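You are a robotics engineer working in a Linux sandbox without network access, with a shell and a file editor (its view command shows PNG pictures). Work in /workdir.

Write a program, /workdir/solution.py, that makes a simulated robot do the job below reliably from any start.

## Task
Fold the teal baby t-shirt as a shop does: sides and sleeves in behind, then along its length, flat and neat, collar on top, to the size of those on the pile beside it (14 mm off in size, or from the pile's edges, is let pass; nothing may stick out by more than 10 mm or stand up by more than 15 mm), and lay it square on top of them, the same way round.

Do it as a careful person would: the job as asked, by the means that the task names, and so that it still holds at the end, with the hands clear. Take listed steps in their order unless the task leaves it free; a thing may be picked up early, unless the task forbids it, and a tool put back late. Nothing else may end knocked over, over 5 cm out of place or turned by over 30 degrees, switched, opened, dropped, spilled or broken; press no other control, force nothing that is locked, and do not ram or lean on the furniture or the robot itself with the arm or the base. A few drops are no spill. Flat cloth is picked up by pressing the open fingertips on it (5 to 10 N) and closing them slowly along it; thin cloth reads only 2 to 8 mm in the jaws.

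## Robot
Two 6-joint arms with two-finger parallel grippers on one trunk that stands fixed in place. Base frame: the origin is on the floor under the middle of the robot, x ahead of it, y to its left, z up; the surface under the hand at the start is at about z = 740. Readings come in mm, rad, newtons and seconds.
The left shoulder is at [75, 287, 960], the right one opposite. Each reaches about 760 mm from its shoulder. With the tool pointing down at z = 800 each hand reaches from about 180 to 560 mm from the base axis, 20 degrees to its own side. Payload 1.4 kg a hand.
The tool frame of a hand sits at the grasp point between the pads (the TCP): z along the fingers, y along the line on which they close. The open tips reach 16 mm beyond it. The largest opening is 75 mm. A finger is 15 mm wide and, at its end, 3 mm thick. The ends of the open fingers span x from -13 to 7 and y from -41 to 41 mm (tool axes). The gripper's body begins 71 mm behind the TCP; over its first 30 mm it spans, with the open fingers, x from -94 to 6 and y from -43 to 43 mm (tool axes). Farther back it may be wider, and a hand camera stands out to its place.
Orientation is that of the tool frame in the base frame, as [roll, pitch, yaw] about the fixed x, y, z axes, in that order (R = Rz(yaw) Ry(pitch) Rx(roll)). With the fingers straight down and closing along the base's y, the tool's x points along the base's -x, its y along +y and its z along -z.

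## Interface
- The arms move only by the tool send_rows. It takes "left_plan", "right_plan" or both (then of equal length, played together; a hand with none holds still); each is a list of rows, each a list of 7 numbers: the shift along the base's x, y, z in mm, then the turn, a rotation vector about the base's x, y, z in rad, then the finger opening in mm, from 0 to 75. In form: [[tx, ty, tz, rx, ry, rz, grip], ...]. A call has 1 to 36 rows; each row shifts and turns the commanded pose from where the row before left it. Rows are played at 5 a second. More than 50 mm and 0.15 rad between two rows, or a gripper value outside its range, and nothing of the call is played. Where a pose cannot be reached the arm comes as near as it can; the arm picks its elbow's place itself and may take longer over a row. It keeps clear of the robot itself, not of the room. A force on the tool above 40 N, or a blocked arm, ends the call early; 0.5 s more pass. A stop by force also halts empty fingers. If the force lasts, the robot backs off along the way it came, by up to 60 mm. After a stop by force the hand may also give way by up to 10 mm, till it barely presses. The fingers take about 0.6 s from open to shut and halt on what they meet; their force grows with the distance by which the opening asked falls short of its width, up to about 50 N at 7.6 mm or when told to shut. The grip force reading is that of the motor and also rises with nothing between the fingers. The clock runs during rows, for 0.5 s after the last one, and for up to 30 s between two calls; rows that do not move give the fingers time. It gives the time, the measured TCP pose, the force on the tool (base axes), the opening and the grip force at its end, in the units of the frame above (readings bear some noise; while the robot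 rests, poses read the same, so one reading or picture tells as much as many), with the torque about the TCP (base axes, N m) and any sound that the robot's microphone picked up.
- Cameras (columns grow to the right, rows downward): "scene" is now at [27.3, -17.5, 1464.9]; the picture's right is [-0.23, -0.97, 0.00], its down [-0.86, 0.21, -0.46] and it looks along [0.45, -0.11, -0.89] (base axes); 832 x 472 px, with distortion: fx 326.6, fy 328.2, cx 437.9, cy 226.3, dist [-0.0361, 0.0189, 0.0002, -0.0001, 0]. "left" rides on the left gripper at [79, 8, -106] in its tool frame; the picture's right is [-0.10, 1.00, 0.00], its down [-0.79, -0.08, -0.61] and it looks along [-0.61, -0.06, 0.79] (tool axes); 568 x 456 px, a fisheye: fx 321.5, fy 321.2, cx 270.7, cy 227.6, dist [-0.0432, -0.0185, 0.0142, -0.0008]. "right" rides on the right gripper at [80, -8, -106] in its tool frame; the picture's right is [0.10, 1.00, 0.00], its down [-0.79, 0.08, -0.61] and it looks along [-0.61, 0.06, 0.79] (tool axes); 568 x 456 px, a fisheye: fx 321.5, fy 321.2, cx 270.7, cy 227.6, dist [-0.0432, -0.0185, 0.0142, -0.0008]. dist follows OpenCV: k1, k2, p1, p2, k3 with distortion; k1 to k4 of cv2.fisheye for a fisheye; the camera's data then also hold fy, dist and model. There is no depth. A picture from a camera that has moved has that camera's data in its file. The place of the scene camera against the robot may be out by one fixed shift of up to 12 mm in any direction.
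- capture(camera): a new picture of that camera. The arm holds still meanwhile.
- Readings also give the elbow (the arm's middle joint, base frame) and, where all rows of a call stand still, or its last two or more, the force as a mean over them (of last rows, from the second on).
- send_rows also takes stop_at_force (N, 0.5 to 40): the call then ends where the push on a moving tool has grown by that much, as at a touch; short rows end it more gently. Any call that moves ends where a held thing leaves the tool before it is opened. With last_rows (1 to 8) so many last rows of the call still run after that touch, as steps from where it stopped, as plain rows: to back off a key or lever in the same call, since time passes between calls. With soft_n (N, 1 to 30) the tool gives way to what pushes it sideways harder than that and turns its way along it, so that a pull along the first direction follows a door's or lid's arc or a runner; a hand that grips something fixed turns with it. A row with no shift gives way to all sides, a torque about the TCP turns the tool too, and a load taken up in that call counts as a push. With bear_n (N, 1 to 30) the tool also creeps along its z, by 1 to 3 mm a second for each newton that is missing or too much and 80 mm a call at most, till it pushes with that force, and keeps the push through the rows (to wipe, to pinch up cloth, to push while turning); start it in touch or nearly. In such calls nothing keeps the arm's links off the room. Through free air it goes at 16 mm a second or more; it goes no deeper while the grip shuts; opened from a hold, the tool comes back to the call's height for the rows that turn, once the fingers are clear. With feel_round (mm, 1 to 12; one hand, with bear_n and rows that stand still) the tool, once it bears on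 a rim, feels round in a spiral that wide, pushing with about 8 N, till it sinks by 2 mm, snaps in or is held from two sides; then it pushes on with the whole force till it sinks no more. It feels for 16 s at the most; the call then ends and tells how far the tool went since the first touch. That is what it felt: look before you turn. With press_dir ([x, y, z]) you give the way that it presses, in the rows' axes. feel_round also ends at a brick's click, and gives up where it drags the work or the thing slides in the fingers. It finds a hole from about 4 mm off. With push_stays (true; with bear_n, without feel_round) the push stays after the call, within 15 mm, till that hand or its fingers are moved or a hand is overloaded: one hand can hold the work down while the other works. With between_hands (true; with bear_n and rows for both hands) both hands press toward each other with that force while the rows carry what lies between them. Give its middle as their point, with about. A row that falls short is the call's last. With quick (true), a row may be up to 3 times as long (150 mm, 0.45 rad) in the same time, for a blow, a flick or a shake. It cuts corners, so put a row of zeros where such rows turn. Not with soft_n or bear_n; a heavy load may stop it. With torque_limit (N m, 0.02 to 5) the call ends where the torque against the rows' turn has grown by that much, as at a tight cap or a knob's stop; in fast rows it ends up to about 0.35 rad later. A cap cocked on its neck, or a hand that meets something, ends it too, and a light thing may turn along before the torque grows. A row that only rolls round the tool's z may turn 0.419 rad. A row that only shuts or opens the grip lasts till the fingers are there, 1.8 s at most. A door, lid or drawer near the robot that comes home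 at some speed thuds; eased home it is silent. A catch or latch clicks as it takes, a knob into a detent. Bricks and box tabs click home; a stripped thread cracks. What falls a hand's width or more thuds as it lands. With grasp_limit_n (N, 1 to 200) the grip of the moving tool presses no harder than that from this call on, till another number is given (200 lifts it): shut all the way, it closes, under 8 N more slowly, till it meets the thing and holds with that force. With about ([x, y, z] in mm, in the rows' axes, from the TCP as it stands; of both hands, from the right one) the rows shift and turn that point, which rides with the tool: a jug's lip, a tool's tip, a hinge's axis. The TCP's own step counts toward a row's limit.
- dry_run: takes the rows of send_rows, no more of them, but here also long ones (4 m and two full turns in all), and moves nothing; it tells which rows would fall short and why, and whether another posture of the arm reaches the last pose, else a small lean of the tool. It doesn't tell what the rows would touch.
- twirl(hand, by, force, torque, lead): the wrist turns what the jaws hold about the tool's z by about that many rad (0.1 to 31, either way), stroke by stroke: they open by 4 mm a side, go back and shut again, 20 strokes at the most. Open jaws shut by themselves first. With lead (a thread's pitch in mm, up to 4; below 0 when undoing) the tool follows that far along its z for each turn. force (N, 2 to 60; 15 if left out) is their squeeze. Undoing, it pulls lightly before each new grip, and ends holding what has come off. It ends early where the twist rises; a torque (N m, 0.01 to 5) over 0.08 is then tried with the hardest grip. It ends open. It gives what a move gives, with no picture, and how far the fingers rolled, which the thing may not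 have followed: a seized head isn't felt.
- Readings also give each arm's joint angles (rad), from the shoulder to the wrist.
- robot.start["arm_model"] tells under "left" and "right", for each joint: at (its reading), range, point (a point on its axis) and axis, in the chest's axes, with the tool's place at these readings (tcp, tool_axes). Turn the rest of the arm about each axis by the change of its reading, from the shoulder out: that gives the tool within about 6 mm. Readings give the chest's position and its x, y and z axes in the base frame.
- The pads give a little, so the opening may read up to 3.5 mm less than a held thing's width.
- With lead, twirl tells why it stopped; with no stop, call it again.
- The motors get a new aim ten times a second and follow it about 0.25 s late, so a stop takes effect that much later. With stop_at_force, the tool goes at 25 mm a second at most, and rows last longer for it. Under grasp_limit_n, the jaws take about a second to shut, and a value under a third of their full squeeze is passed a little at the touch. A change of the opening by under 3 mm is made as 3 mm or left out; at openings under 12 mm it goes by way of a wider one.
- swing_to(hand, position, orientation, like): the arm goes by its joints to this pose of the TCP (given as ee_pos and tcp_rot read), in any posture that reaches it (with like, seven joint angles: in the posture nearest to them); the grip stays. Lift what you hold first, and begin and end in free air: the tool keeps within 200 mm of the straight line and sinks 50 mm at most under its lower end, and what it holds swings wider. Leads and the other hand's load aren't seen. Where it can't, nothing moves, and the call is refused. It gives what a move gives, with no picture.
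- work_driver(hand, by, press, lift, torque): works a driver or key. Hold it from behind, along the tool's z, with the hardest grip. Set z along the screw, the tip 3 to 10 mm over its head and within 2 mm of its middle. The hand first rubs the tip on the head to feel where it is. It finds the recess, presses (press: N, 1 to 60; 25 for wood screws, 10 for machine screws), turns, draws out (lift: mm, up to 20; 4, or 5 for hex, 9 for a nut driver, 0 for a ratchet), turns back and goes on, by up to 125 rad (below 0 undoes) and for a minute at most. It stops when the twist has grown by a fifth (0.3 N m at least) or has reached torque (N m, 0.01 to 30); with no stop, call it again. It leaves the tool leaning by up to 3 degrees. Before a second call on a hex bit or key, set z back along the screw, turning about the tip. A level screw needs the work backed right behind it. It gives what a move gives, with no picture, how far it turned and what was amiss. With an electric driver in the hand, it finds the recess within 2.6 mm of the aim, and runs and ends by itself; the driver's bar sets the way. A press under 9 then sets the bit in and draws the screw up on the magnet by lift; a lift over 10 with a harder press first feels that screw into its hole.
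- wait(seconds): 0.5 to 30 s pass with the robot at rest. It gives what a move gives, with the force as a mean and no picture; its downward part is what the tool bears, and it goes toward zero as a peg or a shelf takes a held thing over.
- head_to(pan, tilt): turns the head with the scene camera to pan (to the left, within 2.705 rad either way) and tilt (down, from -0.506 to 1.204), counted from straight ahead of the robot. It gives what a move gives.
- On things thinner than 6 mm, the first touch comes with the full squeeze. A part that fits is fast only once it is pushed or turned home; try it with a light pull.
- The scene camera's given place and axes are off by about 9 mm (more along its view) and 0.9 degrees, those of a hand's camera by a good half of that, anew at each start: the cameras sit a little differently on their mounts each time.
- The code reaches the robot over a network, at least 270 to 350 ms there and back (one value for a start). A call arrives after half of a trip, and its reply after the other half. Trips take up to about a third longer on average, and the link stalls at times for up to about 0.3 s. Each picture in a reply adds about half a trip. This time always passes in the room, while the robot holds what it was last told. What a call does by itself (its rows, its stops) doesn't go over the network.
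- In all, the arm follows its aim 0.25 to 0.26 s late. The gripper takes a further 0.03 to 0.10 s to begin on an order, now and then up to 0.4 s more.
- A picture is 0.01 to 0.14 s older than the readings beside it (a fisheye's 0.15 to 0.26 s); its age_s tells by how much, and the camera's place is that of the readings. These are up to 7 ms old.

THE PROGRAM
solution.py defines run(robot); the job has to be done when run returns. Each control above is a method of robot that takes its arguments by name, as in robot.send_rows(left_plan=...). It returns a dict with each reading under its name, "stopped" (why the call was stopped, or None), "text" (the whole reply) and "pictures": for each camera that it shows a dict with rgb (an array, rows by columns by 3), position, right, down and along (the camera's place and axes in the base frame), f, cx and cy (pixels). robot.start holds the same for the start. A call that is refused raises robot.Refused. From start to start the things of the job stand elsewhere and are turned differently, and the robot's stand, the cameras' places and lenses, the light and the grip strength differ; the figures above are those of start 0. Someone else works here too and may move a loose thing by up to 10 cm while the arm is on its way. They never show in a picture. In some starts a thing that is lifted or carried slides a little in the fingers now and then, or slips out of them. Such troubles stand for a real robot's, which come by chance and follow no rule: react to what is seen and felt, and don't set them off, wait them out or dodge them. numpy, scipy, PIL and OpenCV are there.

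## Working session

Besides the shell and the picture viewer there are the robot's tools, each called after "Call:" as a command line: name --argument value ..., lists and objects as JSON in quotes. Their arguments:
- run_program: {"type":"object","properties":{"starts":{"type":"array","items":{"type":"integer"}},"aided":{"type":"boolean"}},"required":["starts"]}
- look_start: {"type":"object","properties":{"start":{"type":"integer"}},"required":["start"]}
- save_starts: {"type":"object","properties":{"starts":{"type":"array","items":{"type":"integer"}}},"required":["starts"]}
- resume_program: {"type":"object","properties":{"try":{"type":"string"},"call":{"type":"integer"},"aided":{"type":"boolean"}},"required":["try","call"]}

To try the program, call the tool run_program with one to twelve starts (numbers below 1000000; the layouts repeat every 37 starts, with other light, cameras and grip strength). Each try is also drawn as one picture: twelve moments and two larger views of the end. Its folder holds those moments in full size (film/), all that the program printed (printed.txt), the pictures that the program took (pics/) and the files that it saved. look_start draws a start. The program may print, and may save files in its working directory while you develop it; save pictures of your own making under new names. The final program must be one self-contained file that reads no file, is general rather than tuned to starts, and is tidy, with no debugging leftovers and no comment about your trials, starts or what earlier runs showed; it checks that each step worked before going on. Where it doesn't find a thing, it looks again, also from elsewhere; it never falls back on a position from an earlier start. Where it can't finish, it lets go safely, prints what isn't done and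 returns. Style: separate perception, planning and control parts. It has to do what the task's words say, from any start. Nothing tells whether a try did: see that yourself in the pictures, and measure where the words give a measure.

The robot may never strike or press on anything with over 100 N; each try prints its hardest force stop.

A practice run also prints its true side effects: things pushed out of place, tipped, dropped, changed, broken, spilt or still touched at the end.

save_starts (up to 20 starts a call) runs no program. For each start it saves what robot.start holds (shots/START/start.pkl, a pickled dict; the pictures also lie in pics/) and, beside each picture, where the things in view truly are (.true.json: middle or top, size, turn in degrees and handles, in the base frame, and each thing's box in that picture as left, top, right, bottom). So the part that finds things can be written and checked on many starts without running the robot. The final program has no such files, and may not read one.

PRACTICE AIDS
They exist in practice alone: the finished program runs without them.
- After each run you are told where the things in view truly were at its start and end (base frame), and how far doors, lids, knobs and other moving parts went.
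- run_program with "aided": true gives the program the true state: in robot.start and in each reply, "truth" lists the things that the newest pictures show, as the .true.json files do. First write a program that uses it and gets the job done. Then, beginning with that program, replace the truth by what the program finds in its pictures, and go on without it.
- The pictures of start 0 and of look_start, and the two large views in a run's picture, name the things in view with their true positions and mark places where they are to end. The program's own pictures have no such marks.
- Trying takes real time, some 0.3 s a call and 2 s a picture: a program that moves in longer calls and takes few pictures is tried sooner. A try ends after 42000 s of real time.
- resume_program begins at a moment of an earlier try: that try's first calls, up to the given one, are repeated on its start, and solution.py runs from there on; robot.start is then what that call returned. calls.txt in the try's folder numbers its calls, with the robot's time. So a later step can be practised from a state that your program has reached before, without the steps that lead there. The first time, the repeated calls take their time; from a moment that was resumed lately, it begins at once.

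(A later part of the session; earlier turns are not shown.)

View /workdir/dev/m.png

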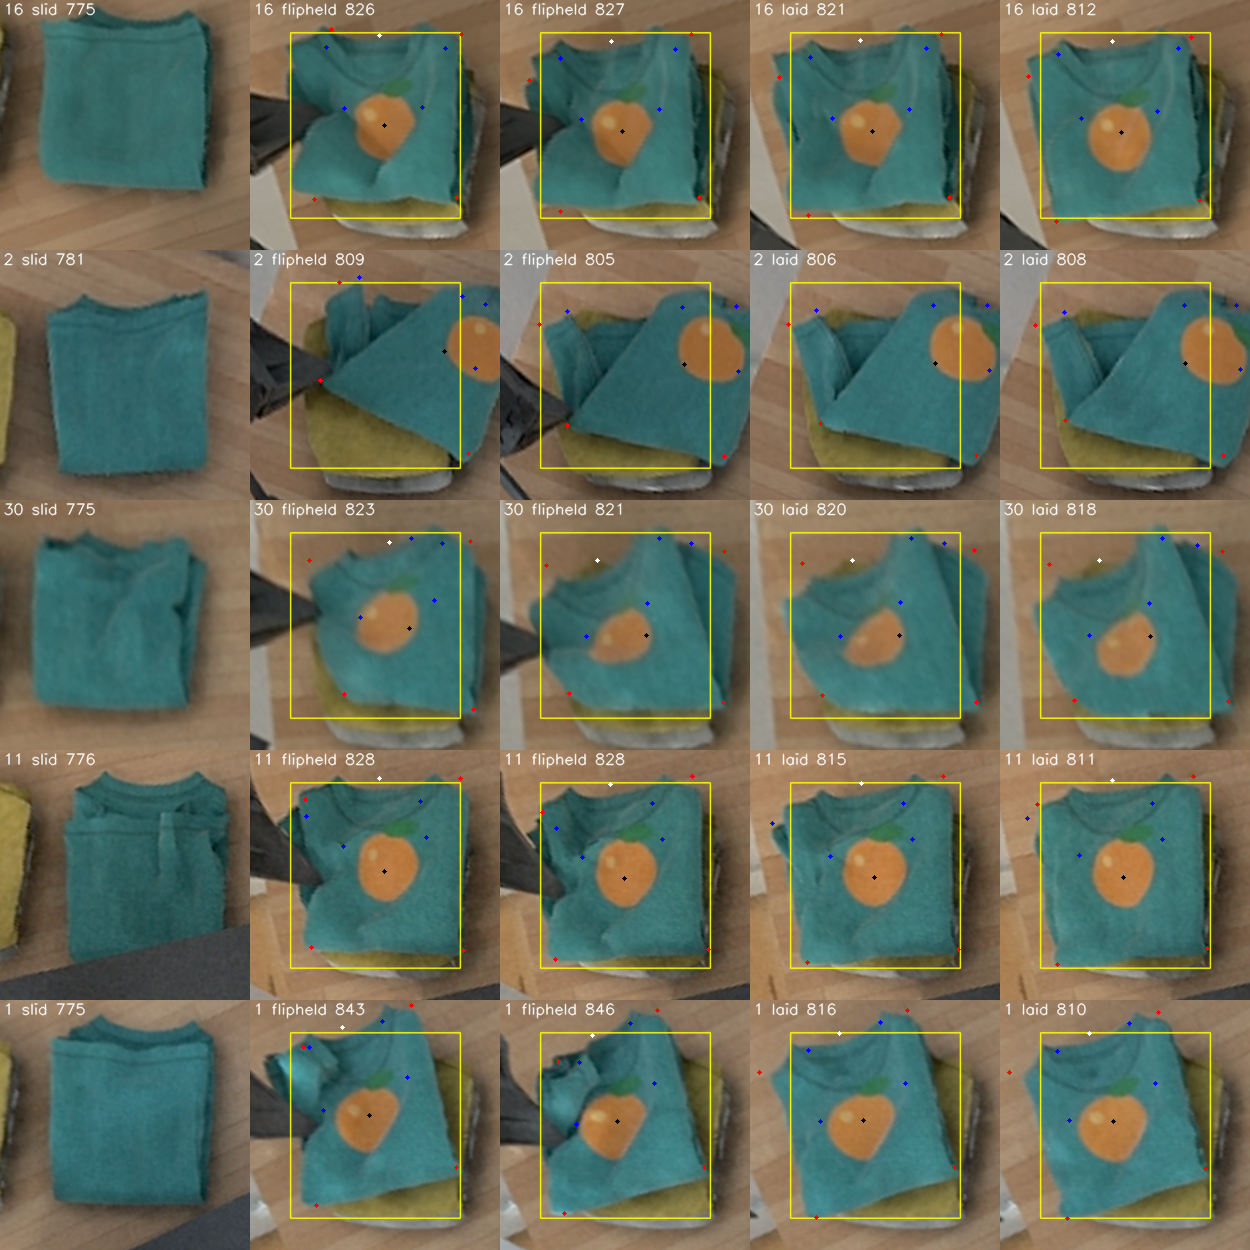

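```bash
cd /workdir/dev; wc -l *.py | tail -40; cat j_job.py
```

```text
    55 fitcol2.py
     8 fres.py
   262 j_job.py
    30 kin.py
    13 lib.py
   168 old_c_kin12.py
    62 old_d_plan12.py
   359 old_exp11.py
   359 old_exp12.py
   302 old_exp8.py
   348 old_exp9.py
    17 s2.py
    10 s3.py
    33 s4.py
     9 s5.py
    30 show.py
    46 six.py
    17 st.py
    13 summ.py
     9 t.py
    13 t2.py
    17 t3.py
    18 t4.py
    11 t5.py
     8 t6.py
    14 t7.py
    15 t8.py
    15 t9.py
     9 v.py
    23 x_cal.py
   359 x_exp.py
   394 x_pin.py
    38 x_probe.py
    52 x_probe2.py
    19 x_res.py
    43 x_turn.py
    52 z_dbg.py
     3 z_lay.py
    14 z_var.py
  4909 total


# ----------------------------------------------------------------------------------------------------- the job

class Job:
    """frame: where the shirt lies. shape: its outline in that frame when it was last seen whole."""

    def __init__(self, robot):
        self.arms, self.eyes = Arms(robot), Eyes(robot)
        self.frame, self.shape = Frame((0, 0), 0), SHIRT
        self.crease = CREASE.copy()
        self.pile = self.size = None

    def steps(self):
        return [("finding the shirt", self.survey),
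                ("making room for the hands", self.make_room),
                ("folding in the left side", lambda: self.fold_side("left")),
                ("folding in the right side", lambda: self.fold_side("right")),
                ("folding the shirt along its length", self.fold_length),
                ("laying the shirt face up on the pile", self.lay_on_pile),
                ("patting the shirt flat and square", self.finish)]

    def attempt(self, step):
        for tries_left in (2, 1, 0):
            try:
                return step()
            except Again as reason:
                DBG.p('AGAIN', reason)  # DEV
                if not tries_left:
                    raise Trouble(reason) from reason
                self.arms.back_off()

    # Looking

    def locate(self, height=4):
        """Finds the shirt as it was last left, wherever it now lies."""
        DBG.tag = 'locate'  # DEV
        patch = self.eyes.shirt(height)
        fit = place_shape(self.shape, patch, self.frame.angle)
        DBG.p('locate', self.frame.local(fit.frame.origin), fit.frame.angle / DEG, round(100 * fit.share))  # DEV
        if fit.share < 0.6:
            raise Trouble("the shirt does not lie as it should")
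        self.frame, self.shape = fit.frame, fit.frame.local(patch.outline)
        return patch

    def follow(self, height, unchanged, guess=None, reach=25):
        """Follows the shirt by that part of its rim which has kept its shape, while the arms hide some of it."""
        patch, guess = self.eyes.shirt(height), guess or self.frame
        fit = match(self.shape, patch.rim(unchanged(*guess.local(patch.points).T)), guess, reach, 0.14)
        DBG.p('follow', DBG.tag, self.frame.local(fit.frame.origin), (fit.frame.angle - self.frame.angle) / DEG, round(100 * fit.share))  # DEV
        self.frame = fit.frame if fit.share > 0.6 else guess
        return patch

    def survey(self):
        """Finds the shirt and the table, and from the hands' pictures of the shirt where the hands really are."""
        arms, eyes = self.arms, self.eyes
        arms.park()
        DBG.tag = 'start'  # DEV
        frame, edges = eyes.flat_shirt()
        arms.room = Room(*edges, arms.room.errors, 30)
        sightings = [eyes.sighting("scene")]
        DBG.tag = 'cal'  # DEV
        for hand in HANDS:
            for lookout in LOOKOUTS:
                path = plan_lookout(arms.room, hand, arms.aim, frame, lookout)
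                if path and arms.play({hand: path[1:] + path[-1:] * 2}):
                    sightings.append(eyes.sighting(hand, arms.read(hand)))
            arms.park([hand])
        calibration, share = calibrate(sightings, frame)
        DBG.p('CALIBRATED', len(sightings), round(100 * share), *[e.turns / DEG for e in calibration.errors.values()])  # DEV
        if share < 0.85 or min(sum(s.camera == hand for s in sightings) for hand in HANDS) < 3:
            raise Again("the pictures of the shirt do not agree")
        eyes.calibration = calibration
        DBG.tag = 'start'  # DEV
        self.frame, edges = eyes.flat_shirt()
        arms.room = Room(*edges, calibration.errors)
        DBG.p('room', edges, self.frame.origin, self.frame.angle / DEG)  # DEV

    # Taking hold

    def take(self, grabs):
        """Each hand pinches, deeper each time, until its jaws read enough cloth."""
        arms, empty = self.arms, grabs
        arms.hover({h: grab.closing()[0] for h, grab in grabs.items()}, 26)
        DBG.tag = 'hover'  # DEV
        if self.eyes.has_moved(is_teal):
            raise Again("the shirt has moved")
        for attempt in range(3):
            if attempt:
                for grab in empty.values():
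                    grab.bite_deeper()
                arms.move({h: grab.letting_go(arms.aim[h]) for h, grab in empty.items()})
            arms.pinch(empty)
            DBG.pinched(self, empty, attempt)  # DEV
            empty = {h: grab for h, grab in empty.items()
                     if not grab.cloth.holds * (1 - 0.15 * attempt) <= arms.opening(h) < 18}
            if not empty:
                return
        raise Again("the fingers get no hold of the cloth")

    # Folding

    def fold_side(self, side):
        arms, k = self.arms, SIDE[side]
        self.locate()

        def other_side(u, v):
            return k * v < 45

        loose = self.crease + [5, 8]
        paths = arms.plan(side_moves(side, self.frame, loose), 28, 45)
        grabs = {h: Grab(self.frame.world(uv), -k * self.frame.v, paths[h][0].angles, self.frame.world(SHIRT), SINGLE)
                 for h, (uv, _) in side_holds(side).items()}
        self.take(grabs)
        DBG.tag = 'pinched'  # DEV
        self.follow(4, other_side)
        arms.carry(arms.plan(side_moves(side, self.frame, loose, arms.aim), 24))
        DBG.tag = 'held'  # DEV
        before = self.frame
        excess = self.follow(4, other_side).crease(self.frame, side) - self.crease
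        DBG.p('HELD', side, 'wish', self.crease, 'excess', excess, [arms.opening(h) for h in grabs])  # DEV
        arms.play(arms.plan(tightening_moves(side, before, self.frame, excess, arms.aim), 10))
        arms.release(grabs, 22, 22)
        DBG.tag = 'folded'  # DEV
        patch = self.follow(4, other_side)
        shape, crease = self.frame.local(patch.outline), patch.crease(self.frame, side)
        DBG.p('FOLDED', side, crease, 'max', (k * shape[:, 1]).max())  # DEV
        if (k * shape[:, 1]).max() > 110 or np.isnan(crease).any():
            raise Again("the side has not stayed folded")
        self.shape, self.crease = shape, np.clip(2 * CREASE - crease, CREASE - 6, CREASE + 5)

    def slide(self, spots, shift, support=0.0):
        """Fingertips press on the cloth at these spots and take it along."""
        arms = self.arms
        arms.press_along({h: pressing_track(at_height(self.frame.world(uv), support + 5), self.frame.angle, shift)
                          for h, uv in spots.items()}, 4)
        arms.park(spots)
        DBG.p('SLID', shift)  # DEV

    def make_room(self):
        """A hem close to the robot leaves the hands no room: the shirt is drawn away by its shoulders."""
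        self.locate()
        too_near = min(NEAREST_HEM, self.arms.room.far - 395) - self.frame.world([[0, 70], [0, -70]])[:, 0].min()
        if too_near > 8:
            self.slide({h: (290, SIDE[h] * 85) for h in HANDS}, too_near * self.frame.u)

    def fold_length(self):
        """The hem is lifted, which draws the collar into reach, and laid over to it."""
        arms = self.arms
        patch = self.locate()
        frame = self.frame = match(STRIP, patch.rim(), self.frame, 20, 0.1).frame
        self.shape = frame.local(patch.outline)
        holds = hem_holds(self.shape)
        stances = arms.plan(hem_stances(frame, holds), hover=47)
        grabs = {h: Grab(frame.world(holds[h]), frame.u, stances[h][0].angles, frame.world(self.shape), HEM) for h in HANDS}
        self.take(grabs)
        holds = {h: frame.local(grab.spot) for h, grab in grabs.items()}
        back = frame.world([HEM.bite, 0])[0] - 255
        tops = {h: at_height(frame.world(uv + [-back, 2 * SIDE[h]]), 124) for h, uv in holds.items()}
        arms.carry(arms.plan(end_lifts(frame, arms.aim, tops), 30))
        DBG.tag = 'drawn'  # DEV
        self.follow(4, lambda u, v: u > 200, Frame(frame.world([-back - 55, 0]), frame.angle), 50)
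        goals = {h: HEM_GOAL + [-u, v + 4 * SIDE[h]] for h, (u, v) in holds.items()}
        run = HEM_GOAL[0] / 2 - HEM.bite
        arms.carry(arms.plan(end_lays(self.frame, arms.aim, goals, run, 0.9 * run, 15), 32, 20))
        arms.settle(HANDS)
        DBG.look(self, 'hemheld')  # DEV
        arms.release(grabs, 26, 22)
        self.check_packet()

    # Stacking

    def find_packet(self, support=0.0):
        DBG.tag = 'packet'  # DEV
        self.frame, self.shape = self.eyes.packet(support, self.frame.angle)
        self.size = np.ptp(self.shape, axis=0)
        DBG.p('PACKET', self.frame.origin, self.frame.angle / DEG, self.size)  # DEV

    def check_packet(self):
        self.find_packet()
        if abs(self.size - PILE_SIZE).max() > 35:
            raise (Again if self.size[0] > 320 else Trouble)("the shirt has not come out at the size of the pile")

    def bring_alongside(self):
        """Slides the folded shirt until it lies square beside the pile."""
        arms, hand, goal = self.arms, "left", beside(self.pile)
        for slack in (1, 1.5, 2):
            DBG.p('ASTRAY', goal.local(self.frame.origin), (self.frame.angle - goal.angle) / DEG)  # DEV
            if (abs(goal.local(self.frame.origin)) < slack * np.array([4, 12])).all() \
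                    and abs(goal.angle - self.frame.angle) < slack * 3 * DEG:
                return
            arms.press_along({hand: sliding_track(self.frame, goal)}, 4)
            arms.park([hand])
            DBG.tag = 'slid'  # DEV
            self.frame, self.shape = self.eyes.packet(0, goal.angle, self.shape)
        DBG.p('ASTRAY', goal.local(self.frame.origin), (self.frame.angle - goal.angle) / DEG)  # DEV
        if np.linalg.norm(goal.local(self.frame.origin)) > 30:
            raise Again("the folded shirt does not slide under the fingers")

    def lay_on_pile(self):
        arms, hand = self.arms, "left"
        DBG.tag = 'pile'  # DEV
        self.pile = self.eyes.pile()
        DBG.p('PILE', self.pile.origin, self.pile.angle / DEG)  # DEV
        self.find_packet()
        self.bring_alongside()
        packet, hold = self.frame, side_hold(self.shape)
        path = plan_moves(arms.room, {hand: rolling_track(packet, hold, self.pile)}, 26, 53, arms.aim, 24)[hand]
        DBG.spare(arms.room, {hand: path}); DBG.p('ROLL', len(path), *[np.round((path[k].angles - [self.pile.angle, 0, 0]) / DEG) for k in (0, len(path) // 2, -1)])  # DEV
        grabs = {hand: Grab(packet.world(hold), packet.v, path[0].angles, packet.world(self.shape), PACKET)}
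        self.take(grabs)
        arms.carry({hand: [arms.aim[hand]] + path[1:]})
        for moves_left in (2, 1, 0):
            DBG.tag = 'flipheld'  # DEV
            middle, turn = self.eyes.held_on_pile(self.pile, arms.aim[hand].tip)
            DBG.p('HOLDING', middle, turn / DEG, self.pile.local(arms.aim[hand].tip))  # DEV
            if not moves_left or (abs(middle[0]) < 5 and middle[1] > -3 and abs(turn) < 4 * DEG):
                break
            arms.carry(arms.plan({hand: squaring_move(arms.aim[hand], self.pile, middle, turn)}, 12))
        arms.release(grabs, 30, 26)

    def error_on_pile(self):
        """Where the shirt lies in the pile's frame, and how it is turned against it."""
        DBG.tag = 'laid'  # DEV
        self.frame, self.shape = self.eyes.packet(PILE_TOP, self.pile.angle)
        self.size = np.ptp(self.shape, axis=0)
        DBG.p('LAID', self.pile.local(self.frame.origin), (self.frame.angle - self.pile.angle) / DEG, self.size)  # DEV
        return self.pile.local(self.frame.origin), self.frame.angle - self.pile.angle

    def finish(self):
        arms, hand = self.arms, "left"
        if np.linalg.norm(self.error_on_pile()[0]) > 50:
            raise Trouble("the shirt does not lie on the pile")
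        DBG.p('RESULT')  # DEV
        for uv in ((35, 38), (35, -38), (-55, -38), (-55, 38)):
            spot = at_height(self.frame.world(uv), PILE_TOP + 11)
            arms.press_along({hand: pressing_track(spot, self.frame.angle, opening=45)}, 6)
        arms.park([hand])
        self.error_on_pile()
        seen = self.pile.local(self.frame.world(self.shape))
        off = max(abs(np.append(seen.max(0), -seen.min(0)) - np.tile(PILE_SIZE / 2, 2)).max(), abs(self.size - PILE_SIZE).max())
        DBG.p('FINAL', seen.min(0), seen.max(0), 'off', off)  # DEV
        DBG.end(self)  # DEV
        if off > 14:
            raise Trouble(f"it lies on the pile, but is {off:.0f} mm off the pile's size or edges")


def run(robot):
    DBG.begin(robot)  # DEV
    job = Job(robot)
    steps = job.steps()
    for done, (_, step) in enumerate(steps):
        try:
            job.attempt(step)
        except (Trouble, robot.Refused) as reason:
            DBG.p('GIVE UP', reason)  # DEV
            job.arms.back_off()
            print(f"Not done: {', '.join(name for name, _ in steps[done:])} ({reason}).")
            return
        except Exception:  # DEV
            import traceback; DBG.p(traceback.format_exc()); print('crashed'); return  # DEV
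    print("The shirt is folded and lies on the pile.")
```

```bash
cd /workdir/dev; cat e_ctl.py; cat z_var.py z_dbg.py
```

```text
# ----------------------------------------------------------------------------------------------------- control

class Arms:
    """Plays paths of real poses. command: what the robot was last told, in terms of its own readings."""

    def __init__(self, robot):
        self.robot, self.reading = robot, robot.start
        self.room = Room(900, -600, Calibration().errors)
        self.command = {h: self.read(h) for h in HANDS}
        DBG.arms = self  # DEV

    def real(self, hand, pose):
        return convert(self.room.errors[hand].real, [pose])[0]

    @property
    def aim(self):
        return {h: self.real(h, pose) for h, pose in self.command.items()}

    def read(self, hand):
        axes = Rotation.from_euler("xyz", self.reading[hand + "_tcp_rot"]).as_matrix()
        return Pose(self.reading[hand + "_ee_pos"] + axes @ TIP, tool_angles(axes), min(75.0, self.opening(hand)))

    def opening(self, hand):
        return float(self.reading[hand + "_opening"])

    def plan(self, moves, step=42.0, hover=0.0):
        return DBG.spare(self.room, plan_moves(self.room, moves, step, hover, self.aim))  # DEV
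        return plan_moves(self.room, moves, step, hover, self.aim)

    def route(self, goals, starts=None):
        """Free paths to these poses, clear of the room and of the other arm."""
        paths = self.plan({h: Move((starts or self.aim)[h], goal, roam=45.0) for h, goal in goals.items()})
        return {h: path[1:] for h, path in paths.items()}

    def play(self, paths, **options):
        """True if all rows were played; otherwise the aims are set to where the hands are."""
        dense = {h: [self.aim[h]] for h in paths}
        for k in range(max(len(path) for path in paths.values())):
            goals = {h: path[min(k, len(path) - 1)] for h, path in paths.items()}
            count = max(len(line(dense[h][-1], goal)) for h, goal in goals.items())
            for h, goal in goals.items():
                dense[h] += line(dense[h][-1], goal, least=count)
        told = {h: [self.command[h]] + convert(self.room.errors[h].read, path[1:]) for h, path in dense.items()}
        rows = {h: [[*(b.tcp - a.tcp), *turn_between(a.axes, b.axes), float(np.clip(b.grip, 0, 75))]
                    for a, b in zip(path, path[1:])] for h, path in told.items()}
        for first in range(0, len(next(iter(rows.values()))), 36):
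            plans = {h + "_plan": np.array(r[first:first + 36]).tolist() for h, r in rows.items()}
            self.reading = self.robot.send_rows(**plans, **options)
            for h, path in told.items():
                self.command[h] = path[min(first + 36, len(path) - 1)]
            DBG.call(self, dense, options)  # DEV
            if self.reading["stopped"] or "out of reach" in self.reading["text"]:
                for h in paths:
                    self.command[h] = self.read(h).moved(grip=self.command[h].grip)
                return False
        return True

    def move(self, paths):
        if not self.play(paths):
            raise Again("a hand was stopped on its way")

    def bear(self, paths, force):
        """Plays the paths with the fingertips pressing down."""
        played = self.play(paths, bear_n=force, press_dir=[0, 0, -1])
        for h in paths:
            self.command[h] = self.command[h].moved((self.read(h).tip[2] - 6 * played - self.command[h].tip[2]) * UP)
        return played

    def park(self, hands=HANDS, rise=0.0):
        lifted = {h: self.aim[h].moved(rise * UP) for h in hands}
        way = self.route({h: PARK[h] for h in hands}, lifted)
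        self.move({h: [lifted[h]] * (rise > 0) + way[h] for h in hands})

    def back_off(self):
        """Opens the hands where they are and takes them out of the way."""
        low = [h for h in HANDS if self.aim[h].tip[2] < TABLE_Z + 150]
        self.play({h: [self.aim[h].moved(6 * UP, max(self.aim[h].grip, 24))] * 3 for h in HANDS})
        if low:
            self.play({h: line(self.aim[h], self.aim[h].moved(45 * UP), 15) for h in low})
        self.play(self.route(PARK))

    def hover(self, poses, height):
        way = self.route({h: p.moved((height + 16) * UP) for h, p in poses.items()})
        self.move({h: way[h] + [p.moved(height * UP)] for h, p in poses.items()})

    def touch(self, hand, pose):
        """Feels down for the table, on which the hand should stand in this pose, and sets its known height right."""
        for _ in range(2):
            start = self.aim[hand]
            met = not self.play({hand: line(start, pose.moved(-18 * UP), 1.5)}, stop_at_force=12)
            if start.tip[2] - self.aim[hand].tip[2] > 2:
                break
        DBG.p('touch', hand, met, self.aim[hand].tip[2] - pose.tip[2])  # DEV
        if met:
            self.room.errors[hand].shift -= np.clip(self.aim[hand].tip[2] - pose.tip[2], -8, 8) * UP

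    def pinch(self, grabs):
        """Sets the open fingertips on the cloth, presses, and closes them along it."""
        closing = {h: grab.closing() for h, grab in grabs.items()}
        self.move({h: [poses[0].moved(z * UP) for z in (20, 15, 12, 10)] for h, poses in closing.items()})
        for hand, poses in closing.items():
            self.touch(hand, poses[0])
        paths = {h: poses[:1] * 3 + poses + [poses[-1].moved(0.3 * grabs[h].inward)] for h, poses in closing.items()}
        force = max(grab.cloth.force for grab in grabs.values())
        if not self.bear(paths, force):
            self.bear({h: [p for p in path if p.grip <= self.opening(h)] + path[-1:] for h, path in paths.items()}, force)

    def carry(self, paths):
        """Moves held cloth. If a hold is lost before most of the way is done, the cloth is laid back."""
        if self.play({h: path[1:] + path[-1:] for h, path in paths.items()}):
            if all(self.opening(h) > 0.5 for h in paths):
                return
        hand, path = next(iter(paths.items()))
        done = int(np.argmin([np.linalg.norm(p.tip - self.aim[hand].tip) for p in path]))
        DBG.p('CARRY STOPPED', done, len(path))  # DEV
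        if done > 0.7 * len(path):
            self.play({h: path[done:] for h, path in paths.items()})
            return
        self.play({h: path[done::-1] for h, path in paths.items()})
        raise Again("the cloth slipped out of the fingers")

    def settle(self, hands):
        """The soft joints stop short of their aim: it is set on by as much."""
        lags = {h: self.aim[h].tip - self.real(h, self.read(h)).tip for h in hands}
        paths = {h: [self.aim[h].moved(np.clip(lag, -10, 10))] * 2 for h, lag in lags.items() if np.linalg.norm(lag) > 4}
        if paths:
            self.play(paths)

    def release(self, grabs, opening, out):
        steps = {h: release_moves(grab, self.aim[h], opening, out) for h, grab in grabs.items()}
        away = self.plan({h: move for h, (_, move) in steps.items()}, 14)
        way = self.route({h: PARK[h] for h in grabs}, {h: away[h][-1] for h in grabs})
        if not self.play({h: steps[h][0] + away[h][1:] + way[h] for h in grabs}):
            self.back_off()

    def press_along(self, tracks, force):
        """Sets the fingertips on the cloth, takes it along the tracks and rises from it."""
        paths = self.plan(tracks, 13, 40)
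        way = self.route({h: path[0].moved(50 * UP) for h, path in paths.items()})
        self.move({h: way[h] + [path[0].moved(z * UP) for z in (30, 15, 5)] for h, path in paths.items()})
        self.bear({h: path[:1] * 5 + path[1:] + path[-1:] for h, path in paths.items()}, force)
        self.move({h: [self.aim[h].moved(z * UP) for z in (25, 50)] for h in paths})


LAYOUTS = {0: [453, -36], 1: [377, 37], 2: [362, -51], 3: [417, 7], 4: [396, -8], 5: [533, 102], 6: [424, 41], 7: [437, 53], 8: [411, 52], 9: [362, 3], 10: [418, 49], 11: [364, -22], 12: [466, 46], 13: [462, -11], 14: [460, -58], 15: [456, -61], 16: [465, 84], 17: [420, -5], 18: [423, 45], 19: [435, 55], 20: [497, 29], 21: [435, -53], 22: [381, -70], 23: [533, 48], 24: [488, 102], 25: [511, -9], 26: [444, 42], 27: [362, -53], 28: [403, 0], 29: [417, -7], 30: [522, 39], 31: [395, -51], 32: [389, 5], 33: [457, -99], 34: [455, -63], 35: [361, -45], 36: [455, 48]}


def VARY(robot):
    global SIDE_HOLD, LANDING
    c = [t for t in robot.start['truth'] if 'teal' in t['name']][0]['centre'][:2]
    i = min(LAYOUTS, key=lambda k: np.hypot(*np.subtract(LAYOUTS[k], c)))
    if i in (0, 24, 14, 27): SIDE_HOLD = -2.0
    elif i in (9, 8, 5): SIDE_HOLD, LANDING = -11.0, Frame((5, 0), 7 * DEG)
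    elif i in (11, 1, 35): SIDE_HOLD = -11.0
    else: SIDE_HOLD = 12.0
    DBG.p('VARY', i, SIDE_HOLD, LANDING.angle / DEG)


class Dbg:
    def __init__(s):
        s.f = open('log.txt', 'w'); s.t0 = time.time(); s.n = 0; s.arms = None; s.tag = ''; s.calls = 0
    def p(s, *a):
        print(*[np.round(x, 1) if isinstance(x, (np.ndarray, float)) else x for x in a], file=s.f, flush=True)
    def begin(s, robot):
        if 'VARY' in globals(): VARY(robot)
    def call(s, arms, paths, options):
        r = arms.reading
        out = '  t%.1f w%.0f n%d %s' % (r['time_s'], time.time() - s.t0, max(map(len, paths.values())), ','.join(options)[:4])
        for h in paths:
            m = arms.real(h, arms.read(h)); a = arms.aim[h]
            out += ' |%s tip %s err %s r%s F %s op %.1f' % (h[0], m.tip.round(0), (m.tip - a.tip).round(1), (turn_between(a.axes, m.axes) / DEG).round(0), np.round(r[h + '_force']), arms.opening(h))
        stop = r['stopped'] or ''
        print(out.replace('. ', ' ').replace('.]', ']').replace('  ', ' '), 'touch' if 'as much as was asked' in stop else stop and 'STOP ' + stop, file=s.f, flush=True)
        extra = [l for l in r['text'].split('\n') if 'reach' in l]
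        if extra: s.p('   REACH', str(extra)[:300])
    def spare(s, room, paths):
        a = room.spare({h: (np.array([q.tip for q in p]), np.array([q.angles for q in p])) for h, p in paths.items()})
        i, j = np.unravel_index(a.argmin(), a.shape)
        names = [h[0] + n for h in paths for n in ('Reach', 'Furn', 'Table', 'Body', 'Fold')] + ['AA', 'AA', 'HH']
        if a.min() < 1: s.p('   SPARE', round(a.min()), names[i], '%d/%d' % (j, a.shape[1]), s.tag)
        return paths
    def snap(s, robot, cam):
        import pickle
        r = robot.capture(camera=cam); s.n += 1
        with open('snap_%02d_%s_%s.pkl' % (s.n, s.tag, cam), 'wb') as f:
            pickle.dump(dict(pic=r['pictures'][cam], truth=r.get('truth'), reading={k: v for k, v in (s.arms.reading if s.arms else {}).items() if k not in ('pictures', 'text', 'truth')}), f)
        t = {x['name'].split()[x['name'].startswith('folded')]: x for x in r.get('truth') or []}
        s.last = t.get('teal')
        if cam == 'scene' and 'teal' in t and 'yellow' in t:
            s.p('   TRUE', s.tag, str([t['teal'].get(k) for k in ('centre', 'top_z', 'neck')]).replace('.0', ''), 'pile', str(t['yellow']['centre'][:2] + [t['yellow']['yaw'] + 90]).replace('.0', ''))
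        return r
    def look(s, job, tag, cam='scene'):
        s.tag = tag; s.snap(job.arms.robot, cam)
    def pinched(s, job, grabs, attempt):
        for h, g in grabs.items():
            s.p('PINCH', h, attempt, job.arms.opening(h), 'yaw', round(g.yaw / DEG), 'lean', round(g.lean / DEG), 'tilt', round(g.tilt / DEG), 'open', g.opening, 'z', job.arms.real(h, job.arms.read(h)).tip[2] - TABLE_Z)
            if job.arms.opening(h) < g.cloth.holds or g.cloth is not SINGLE: s.look(job, 'shut', h)
    def end(s, job):
        arms, P = job.arms, job.pile
        if not job.arms.robot.start.get('truth'): return
        p = Pose(at_height(P.origin - 60 * P.v - 390 * heading(66 * DEG), 90), [66 * DEG, 32 * DEG, 0], 75)
        p.tip[0] = max(p.tip[0], 260)
        path = arms.plan({'right': Move(arms.aim['right'], p, free_goal=(.2, .2, .2), roam=45)})
        if arms.room.spare({'right': (np.array([q.tip for q in path['right']]), np.array([q.angles for q in path['right']]))}).min() > 0:
            arms.play({'right': path['right'][1:]}); s.look(job, 'side', 'right')


DBG = Dbg()
```

```bash
cd /workdir/dev; cat d_plan.py
```

```text
# --------------------------------------------------------------------------------------- planning: the cloth

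PARK = {"left": Pose([265, 420, 965], [30 * DEG, 0, 0], 40), "right": Pose([198, -220, 985], [0, 12 * DEG, 0], 40)}
CREASE = np.array([74.0, 73.0])  # from the shirt's middle to a side fold, near the hem and near the shoulder
CREASE_AT = (50.0, 280.0)
CUFF_HOLD, CORNER_HOLD = np.array([252.0, 184.0]), np.array([26.0, 117.0])
END_HOLD = 16.0  # in from the sides, where the hands hold an end of the shirt
HEM_GOAL = np.array([330.0, 3.0])  # where the hem comes to lie, from where it was
NEAREST_HEM = 246.0
PILE_GAP = 25.0  # between the pile and the folded shirt beside it
BALANCE = -11.0  # of the folded shirt, from its middle
SIDE_HOLD = -3.0  # along the folded shirt, from its middle
LANDING = Frame((5, 0), 0)  # where the roll is aimed, in the pile's frame
# The way on which the folded shirt's right edge is rolled onto the pile: across the pile, over it, tilt in degrees.
ROLL_WAY = np.array([(-218, 25, 2), (-170, 58, -14), (-105, 72, -28), (-60, 86, -38), (-28, 101, -44), (0, 102, -49),
                     (26, 86, -53), (42, 63, -56), (52, 38, -58), (56, 13, -58)], float)
SCOOP_TILT = 33.0
TRAIL = 6.0

# bite: of the inner fingertip from the rim; gap: of the outer one; thick: the cloth under the lower one;
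# holds: the least reading of a good pinch; force: with which the fingertips press.
Cloth = namedtuple("Cloth", "bite gap thick holds force")
SINGLE, HEM = Cloth(18, 9, 1.5, 1.0, 6), Cloth(21, 12, 1.5, 2.2, 6)
PACKET = Cloth(34, 10, 0.0, 5.0, 4)

# Poses from which a hand looks at the flat shirt: along it, to the hand's side, up; yaw, lean and tilt in degrees.
LOOKOUTS = ((30, 170, 90, -45, 0, 0), (60, 130, 90, -90, 0, -35), (170, 160, 100, -90, 5, 0), (110, 70, 80, 0, 0, -45),
            (0, 60, 110, -10, -5, 0), (40, -20, 75, 10, -5, 0), (10, -160, 100, 45, 0, 0))


def plan_lookout(room, hand, poses, frame, lookout):
    """The path of one hand to a lookout while the other stays, or None if there is no room for it."""
    u, v, height, *angles = np.multiply(lookout, [1, SIDE[hand], 1, SIDE[hand], 1, SIDE[hand]])
    goal = Pose(at_height(frame.world([u + max(265 - frame.origin[0], 0), v]), height), np.multiply(angles, DEG), 60)
    path = plan_moves(room, {hand: Move(poses[hand], goal, free_goal=(0.3, 0.3, 0.3), roam=45.0)}, still=poses)[hand]
    spare = room.spare_along({hand: path, other(hand): [poses[other(hand)]] * len(path)})
    return path if (spare > np.minimum(spare[:, :1], 0) - 4).all() else None


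class Grab:
    """A pinch of an edge: the inner fingertip presses on the spot, the outer one sweeps in from beyond the rim."""

    def __init__(self, spot, inward, angles, outline, cloth):
        self.spot, self.cloth = np.array(spot, float), cloth
        self.sense = np.sign(closing_line(angles) @ inward)
        self.yaw, self.lean, self.tilt = angles[0], angles[1], self.sense * angles[2]
        self.inward = level(self.sense * closing_line(angles))
        self.opening = 20.0
        while self.opening < min(48 / np.cos(self.tilt), 70) and any(
                cv2.pointPolygonTest(outline.astype(np.float32), self.spot + beside * heading(self.yaw) - (
                    self.opening + 1.5) * np.cos(self.tilt) * self.inward[:2], True) > -cloth.gap for beside in (-6, 0, 6)):
            self.opening += 1

    def closing(self):
        low = self.cloth.thick + 4 * abs(np.sin(self.lean))
        return [Pose(at_height(self.spot, low + (grip / 2 + 2) * abs(np.sin(self.tilt)))
                     - self.inward * (grip / 2 + 1.5 + 0.1 * (self.opening - grip)) * np.cos(self.tilt),
                     [self.yaw, self.lean, self.sense * self.tilt], grip)
                for grip in np.linspace(self.opening, 0, int(self.opening / 5.2) + 1)]

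    def letting_go(self, pose):
        """From a pinch that has missed, back up to where the next one begins."""
        start = self.closing()[0]
        return [pose.toward(start, 0.4).moved(8 * UP), start.moved(12 * UP), start.moved(20 * UP)]

    def bite_deeper(self):
        self.spot += 3 * self.inward[:2]
        self.opening = min(self.opening + 4, 75)
        self.tilt -= 3 * DEG * (self.cloth is SINGLE)


def reflect(point, a, b):
    along, d = unit(np.subtract(b, a)), np.subtract(point, a)
    return a + 2 * (d @ along) * along - d


def fold_way(here, flat, goal, height, fullness=1.6):
    """The way of a held edge over its fold line, from here on: short of taut, so that the rest is not dragged."""
    s = np.linspace(-1, 1, 81)[:, None]
    power = np.where(s < 0, 1.4, fullness)
    way = flat + (s + 1) / 2 * (goal - flat) + height * (1 - abs(s) ** power) ** (1 / power) * UP
    return np.vstack([here, way[np.argmin(np.linalg.norm(way - here, axis=1)) + 3:]])


def side_holds(side):
    """Where the hands hold one side of the shirt, and how they are turned there: at the cuff and near the hem."""
    k = SIDE[side]
    return {side: (CUFF_HOLD * [1, k], k * 20 * DEG), other(side): (CORNER_HOLD * [1, k], k * 25 * DEG)}


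def side_moves(side, frame, crease, held=None):
    """Both hands take one side over the crease: from where they hold it, or else from where they should."""
    k, moves = SIDE[side], {}
    for hand, (uv, yaw) in side_holds(side).items():
        end = reflect(uv, *np.transpose([CREASE_AT, k * crease]))
        flat = at_height(frame.world(uv), 0)
        goal = at_height(frame.world(end), 16 + 3 * (hand != side or side == "right"))
        start = held[hand] if held else Pose(flat, [frame.angle + yaw, 0, 0], 0)
        turn = 0.15 if hand == side else 0.35
        moves[hand] = Move(start, Pose(goal, [2 * frame.angle - start.angles[0], 0, k * 18 * DEG], 0),
                           (0, 0, 0) if held else (turn, 0.35, 0), (turn, 0.4, 0.3), sweep=0 if held else 17 * k,
                           way=fold_way(start.tip, flat, goal, 0.42 * np.linalg.norm(uv - end)),
                           yawing=sorted((-k * 40 * DEG, k * np.pi)))
    return moves


def tightening_moves(side, before, frame, excess, held):
    """The held side follows the shirt along its length, and is drawn on by twice what its crease lies too far out."""
    excess, moves = np.nan_to_num(np.where(np.isnan(excess), excess[::-1], excess)) + 2, {}
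    for hand, pull in zip((other(side), side), np.clip(excess, -2, 12)):
        pose = held[hand]
        shift = frame.turned([(before.local(pose.tip) - frame.local(pose.tip))[0], -2 * SIDE[side] * pull])
        moves[hand] = Move(pose, pose.moved(level(shift)), free_goal=(0.1, 0.2, 0.15))
    return moves


def end_angles(hand, frame, tilt):
    """A hand at an end of the shirt closes along it and leans in from its own side. tilt: the nearer finger lower."""
    return np.array([frame.angle - SIDE[hand] * 90 * DEG, 30 * DEG, SIDE[hand] * tilt * DEG])


def hem_holds(shape):
    """Where the hands hold the corners of a shape's nearer end."""
    holds, (u, v) = {}, shape.T
    for hand, k in SIDE.items():
        across = np.median(k * v[(abs(u.min() + 45 - u) < 15) & (k * v > 30)]) - END_HOLD
        holds[hand] = np.array([u[abs(k * v - across) < 5].min() + HEM.bite, k * across])
    return holds


def hem_stances(frame, holds):
    poses = {h: Pose(at_height(frame.world(uv), 0), end_angles(h, frame, 4), 0) for h, uv in holds.items()}
    return {h: Move(p, p, (0.12, 0.12, 0), (0.12, 0.12, 0), sweep=-18 * SIDE[h]) for h, p in poses.items()}


def end_lifts(frame, held, tops):
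    """The held end goes up to where the hands point down."""
    return {h: Move(pose, Pose(tops[h], end_angles(h, frame, 0), 0), free_goal=(0.15, 0.2, 0.3),
                    way=[pose.tip, pose.tip + 25 * UP, tops[h]]) for h, pose in held.items()}


def end_lays(frame, held, goals, run, height, tilt):
    """The held end comes down at its goals, on an arch whose top lies run before them."""
    moves = {}
    for hand, uv in goals.items():
        goal = at_height(frame.world(uv), 29)
        way = fold_way(held[hand].tip, at_height(frame.world(uv - [2 * run, 0]), 0), goal, height)
        moves[hand] = Move(held[hand], Pose(goal, end_angles(hand, frame, -tilt), 0), free_goal=(0.15, 0.2, 0.4), way=way)
    return moves


def pressing_track(spot, yaw, shift=(0, 0), opening=72):
    """Both fingertips stay on the cloth, so the hand keeps its angles. The soft arm trails its aim, which goes on."""
    goal = spot + level(np.add(shift, TRAIL * unit(shift)))
    return Track([spot, goal], [(yaw, 0, 0)] * 2, [(0.4, 0, 0), (0, 0.3, 0)], opening)


def landing(pile):
    return Frame(pile.world(LANDING.origin), pile.angle + LANDING.angle)


def beside(pile):
    return Frame(landing(pile).world([0, -PILE_SIZE[1] - PILE_GAP]), landing(pile).angle)


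def sliding_track(packet, goal):
    """Two fingertips take the folded shirt to its goal. The last stretch runs to the left, so that the soft arm trails
    its aim in a known way."""
    spot, turn = np.array([BALANCE, 0]), 1.065 * (goal.angle - packet.angle)
    way = [packet.world(spot), goal.world(spot - [0, 45]), goal.world(spot + [0, TRAIL])]
    angles = [(goal.angle - share * turn, 0, 0) for share in (1, 0.1, 0)]
    return Track([at_height(xy, 5) for xy in way], angles, [(0.15, 0, 0), (0, 0.3, 0)], 72)


def side_hold(shape):
    """Where the hand holds the folded shirt: at its right edge, where it balances."""
    return np.array([SIDE_HOLD, shape[abs(shape[:, 0] - SIDE_HOLD) < 12, 1].min() + PACKET.bite])


def rolling_track(packet, hold, pile):
    """The folded shirt's right edge is rolled over to the pile's left edge. Its other edge stays on the table until
    the shirt leans, which keeps the folds shut, and slides onto the pile while the hand bears most of the weight.
    The hand leans alike all the way, so that the shirt does not hang askew."""
    astray, pile = beside(pile).local(packet.origin), landing(pile)
    fading = np.interp(ROLL_WAY[:, 0], (-105, 20), (1, 0))[:, None]
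    places = pile.world(ROLL_WAY[:, :1] * [0, 1] + [SIDE_HOLD, 0] + fading * astray)
    way = ([at_height(packet.world(hold + [0, v]), z) for v, z in ((0, 4), (3, 24))]
           + [at_height(xy, PILE_TOP + z) for xy, z in zip(places, ROLL_WAY[:, 1])])
    tilts = np.append([SCOOP_TILT, SCOOP_TILT - 6], ROLL_WAY[:, 2])[:, None]
    early, late = np.interp(tilts, (-28, SCOOP_TILT), (0, 1)), np.interp(tilts, (-58, -28), (1, 0))
    angles = (pile.angle + early * (packet.angle - pile.angle)) * [1, 0, 0] + (tilts * UP + [0, 20, 0]) * DEG
    changes = [(0, 18, 0), early * [7, 0, 0], early * [0, 5, 0], early * [0, 0, 3], late * [18, -18, 0],
               late * [0, 0, 8], late * [3, 3, 0], (1 - early - late) * [0, 0, 12], (1 - early - late) * [8, 0, 0]]
    return Track(way, angles, [np.multiply(change, DEG) for change in changes], 0, sweep=-22)


def squaring_move(held, pile, middle, turn):
    """The held edge goes to where it belongs, and draws the shirt after it. It cannot push it to the right.
    middle, turn: how the shirt lies in the pile's frame."""
    hold = pile.local(held.tip)
    shift = np.clip(1.2 * (Frame(middle, turn).local(hold) - hold), (-25, 2), (25, 30))
    goal = Pose(held.tip + level(pile.turned(shift)), held.angles - [np.clip(1.2 * turn, -0.25, 0.25), 0, 0], 0)
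    return Move(held, goal, free_goal=(0.03, 0.1, 0.2), way=[held.tip, held.tip + 16 * UP, goal.tip + 16 * UP, goal.tip])


def release_moves(grab, pose, opening, out):
    """The jaws open without lifting the cloth's edge, then sweep outward over it and rise."""
    across = grab.sense * pose.axes[:, 1]
    outward = unit(level(across))
    opens = [pose.moved(-across * (grip - 4) / 2 + outward * shift, grip)
             for grip, shift in ((0.55 * opening, 0.18 * opening), (opening, 0.4 * opening))]
    way = [opens[-1].tip + a * outward + b * UP for a, b in ((0, 0), (0.75 * out, 3), (out, 14), (out - 6, 42))]
    return opens, Move(opens[-1], Pose(way[-1], pose.angles * [1, 1, 0.7], opening), free_goal=(0.1, 0.3, 0.5), way=way)
```

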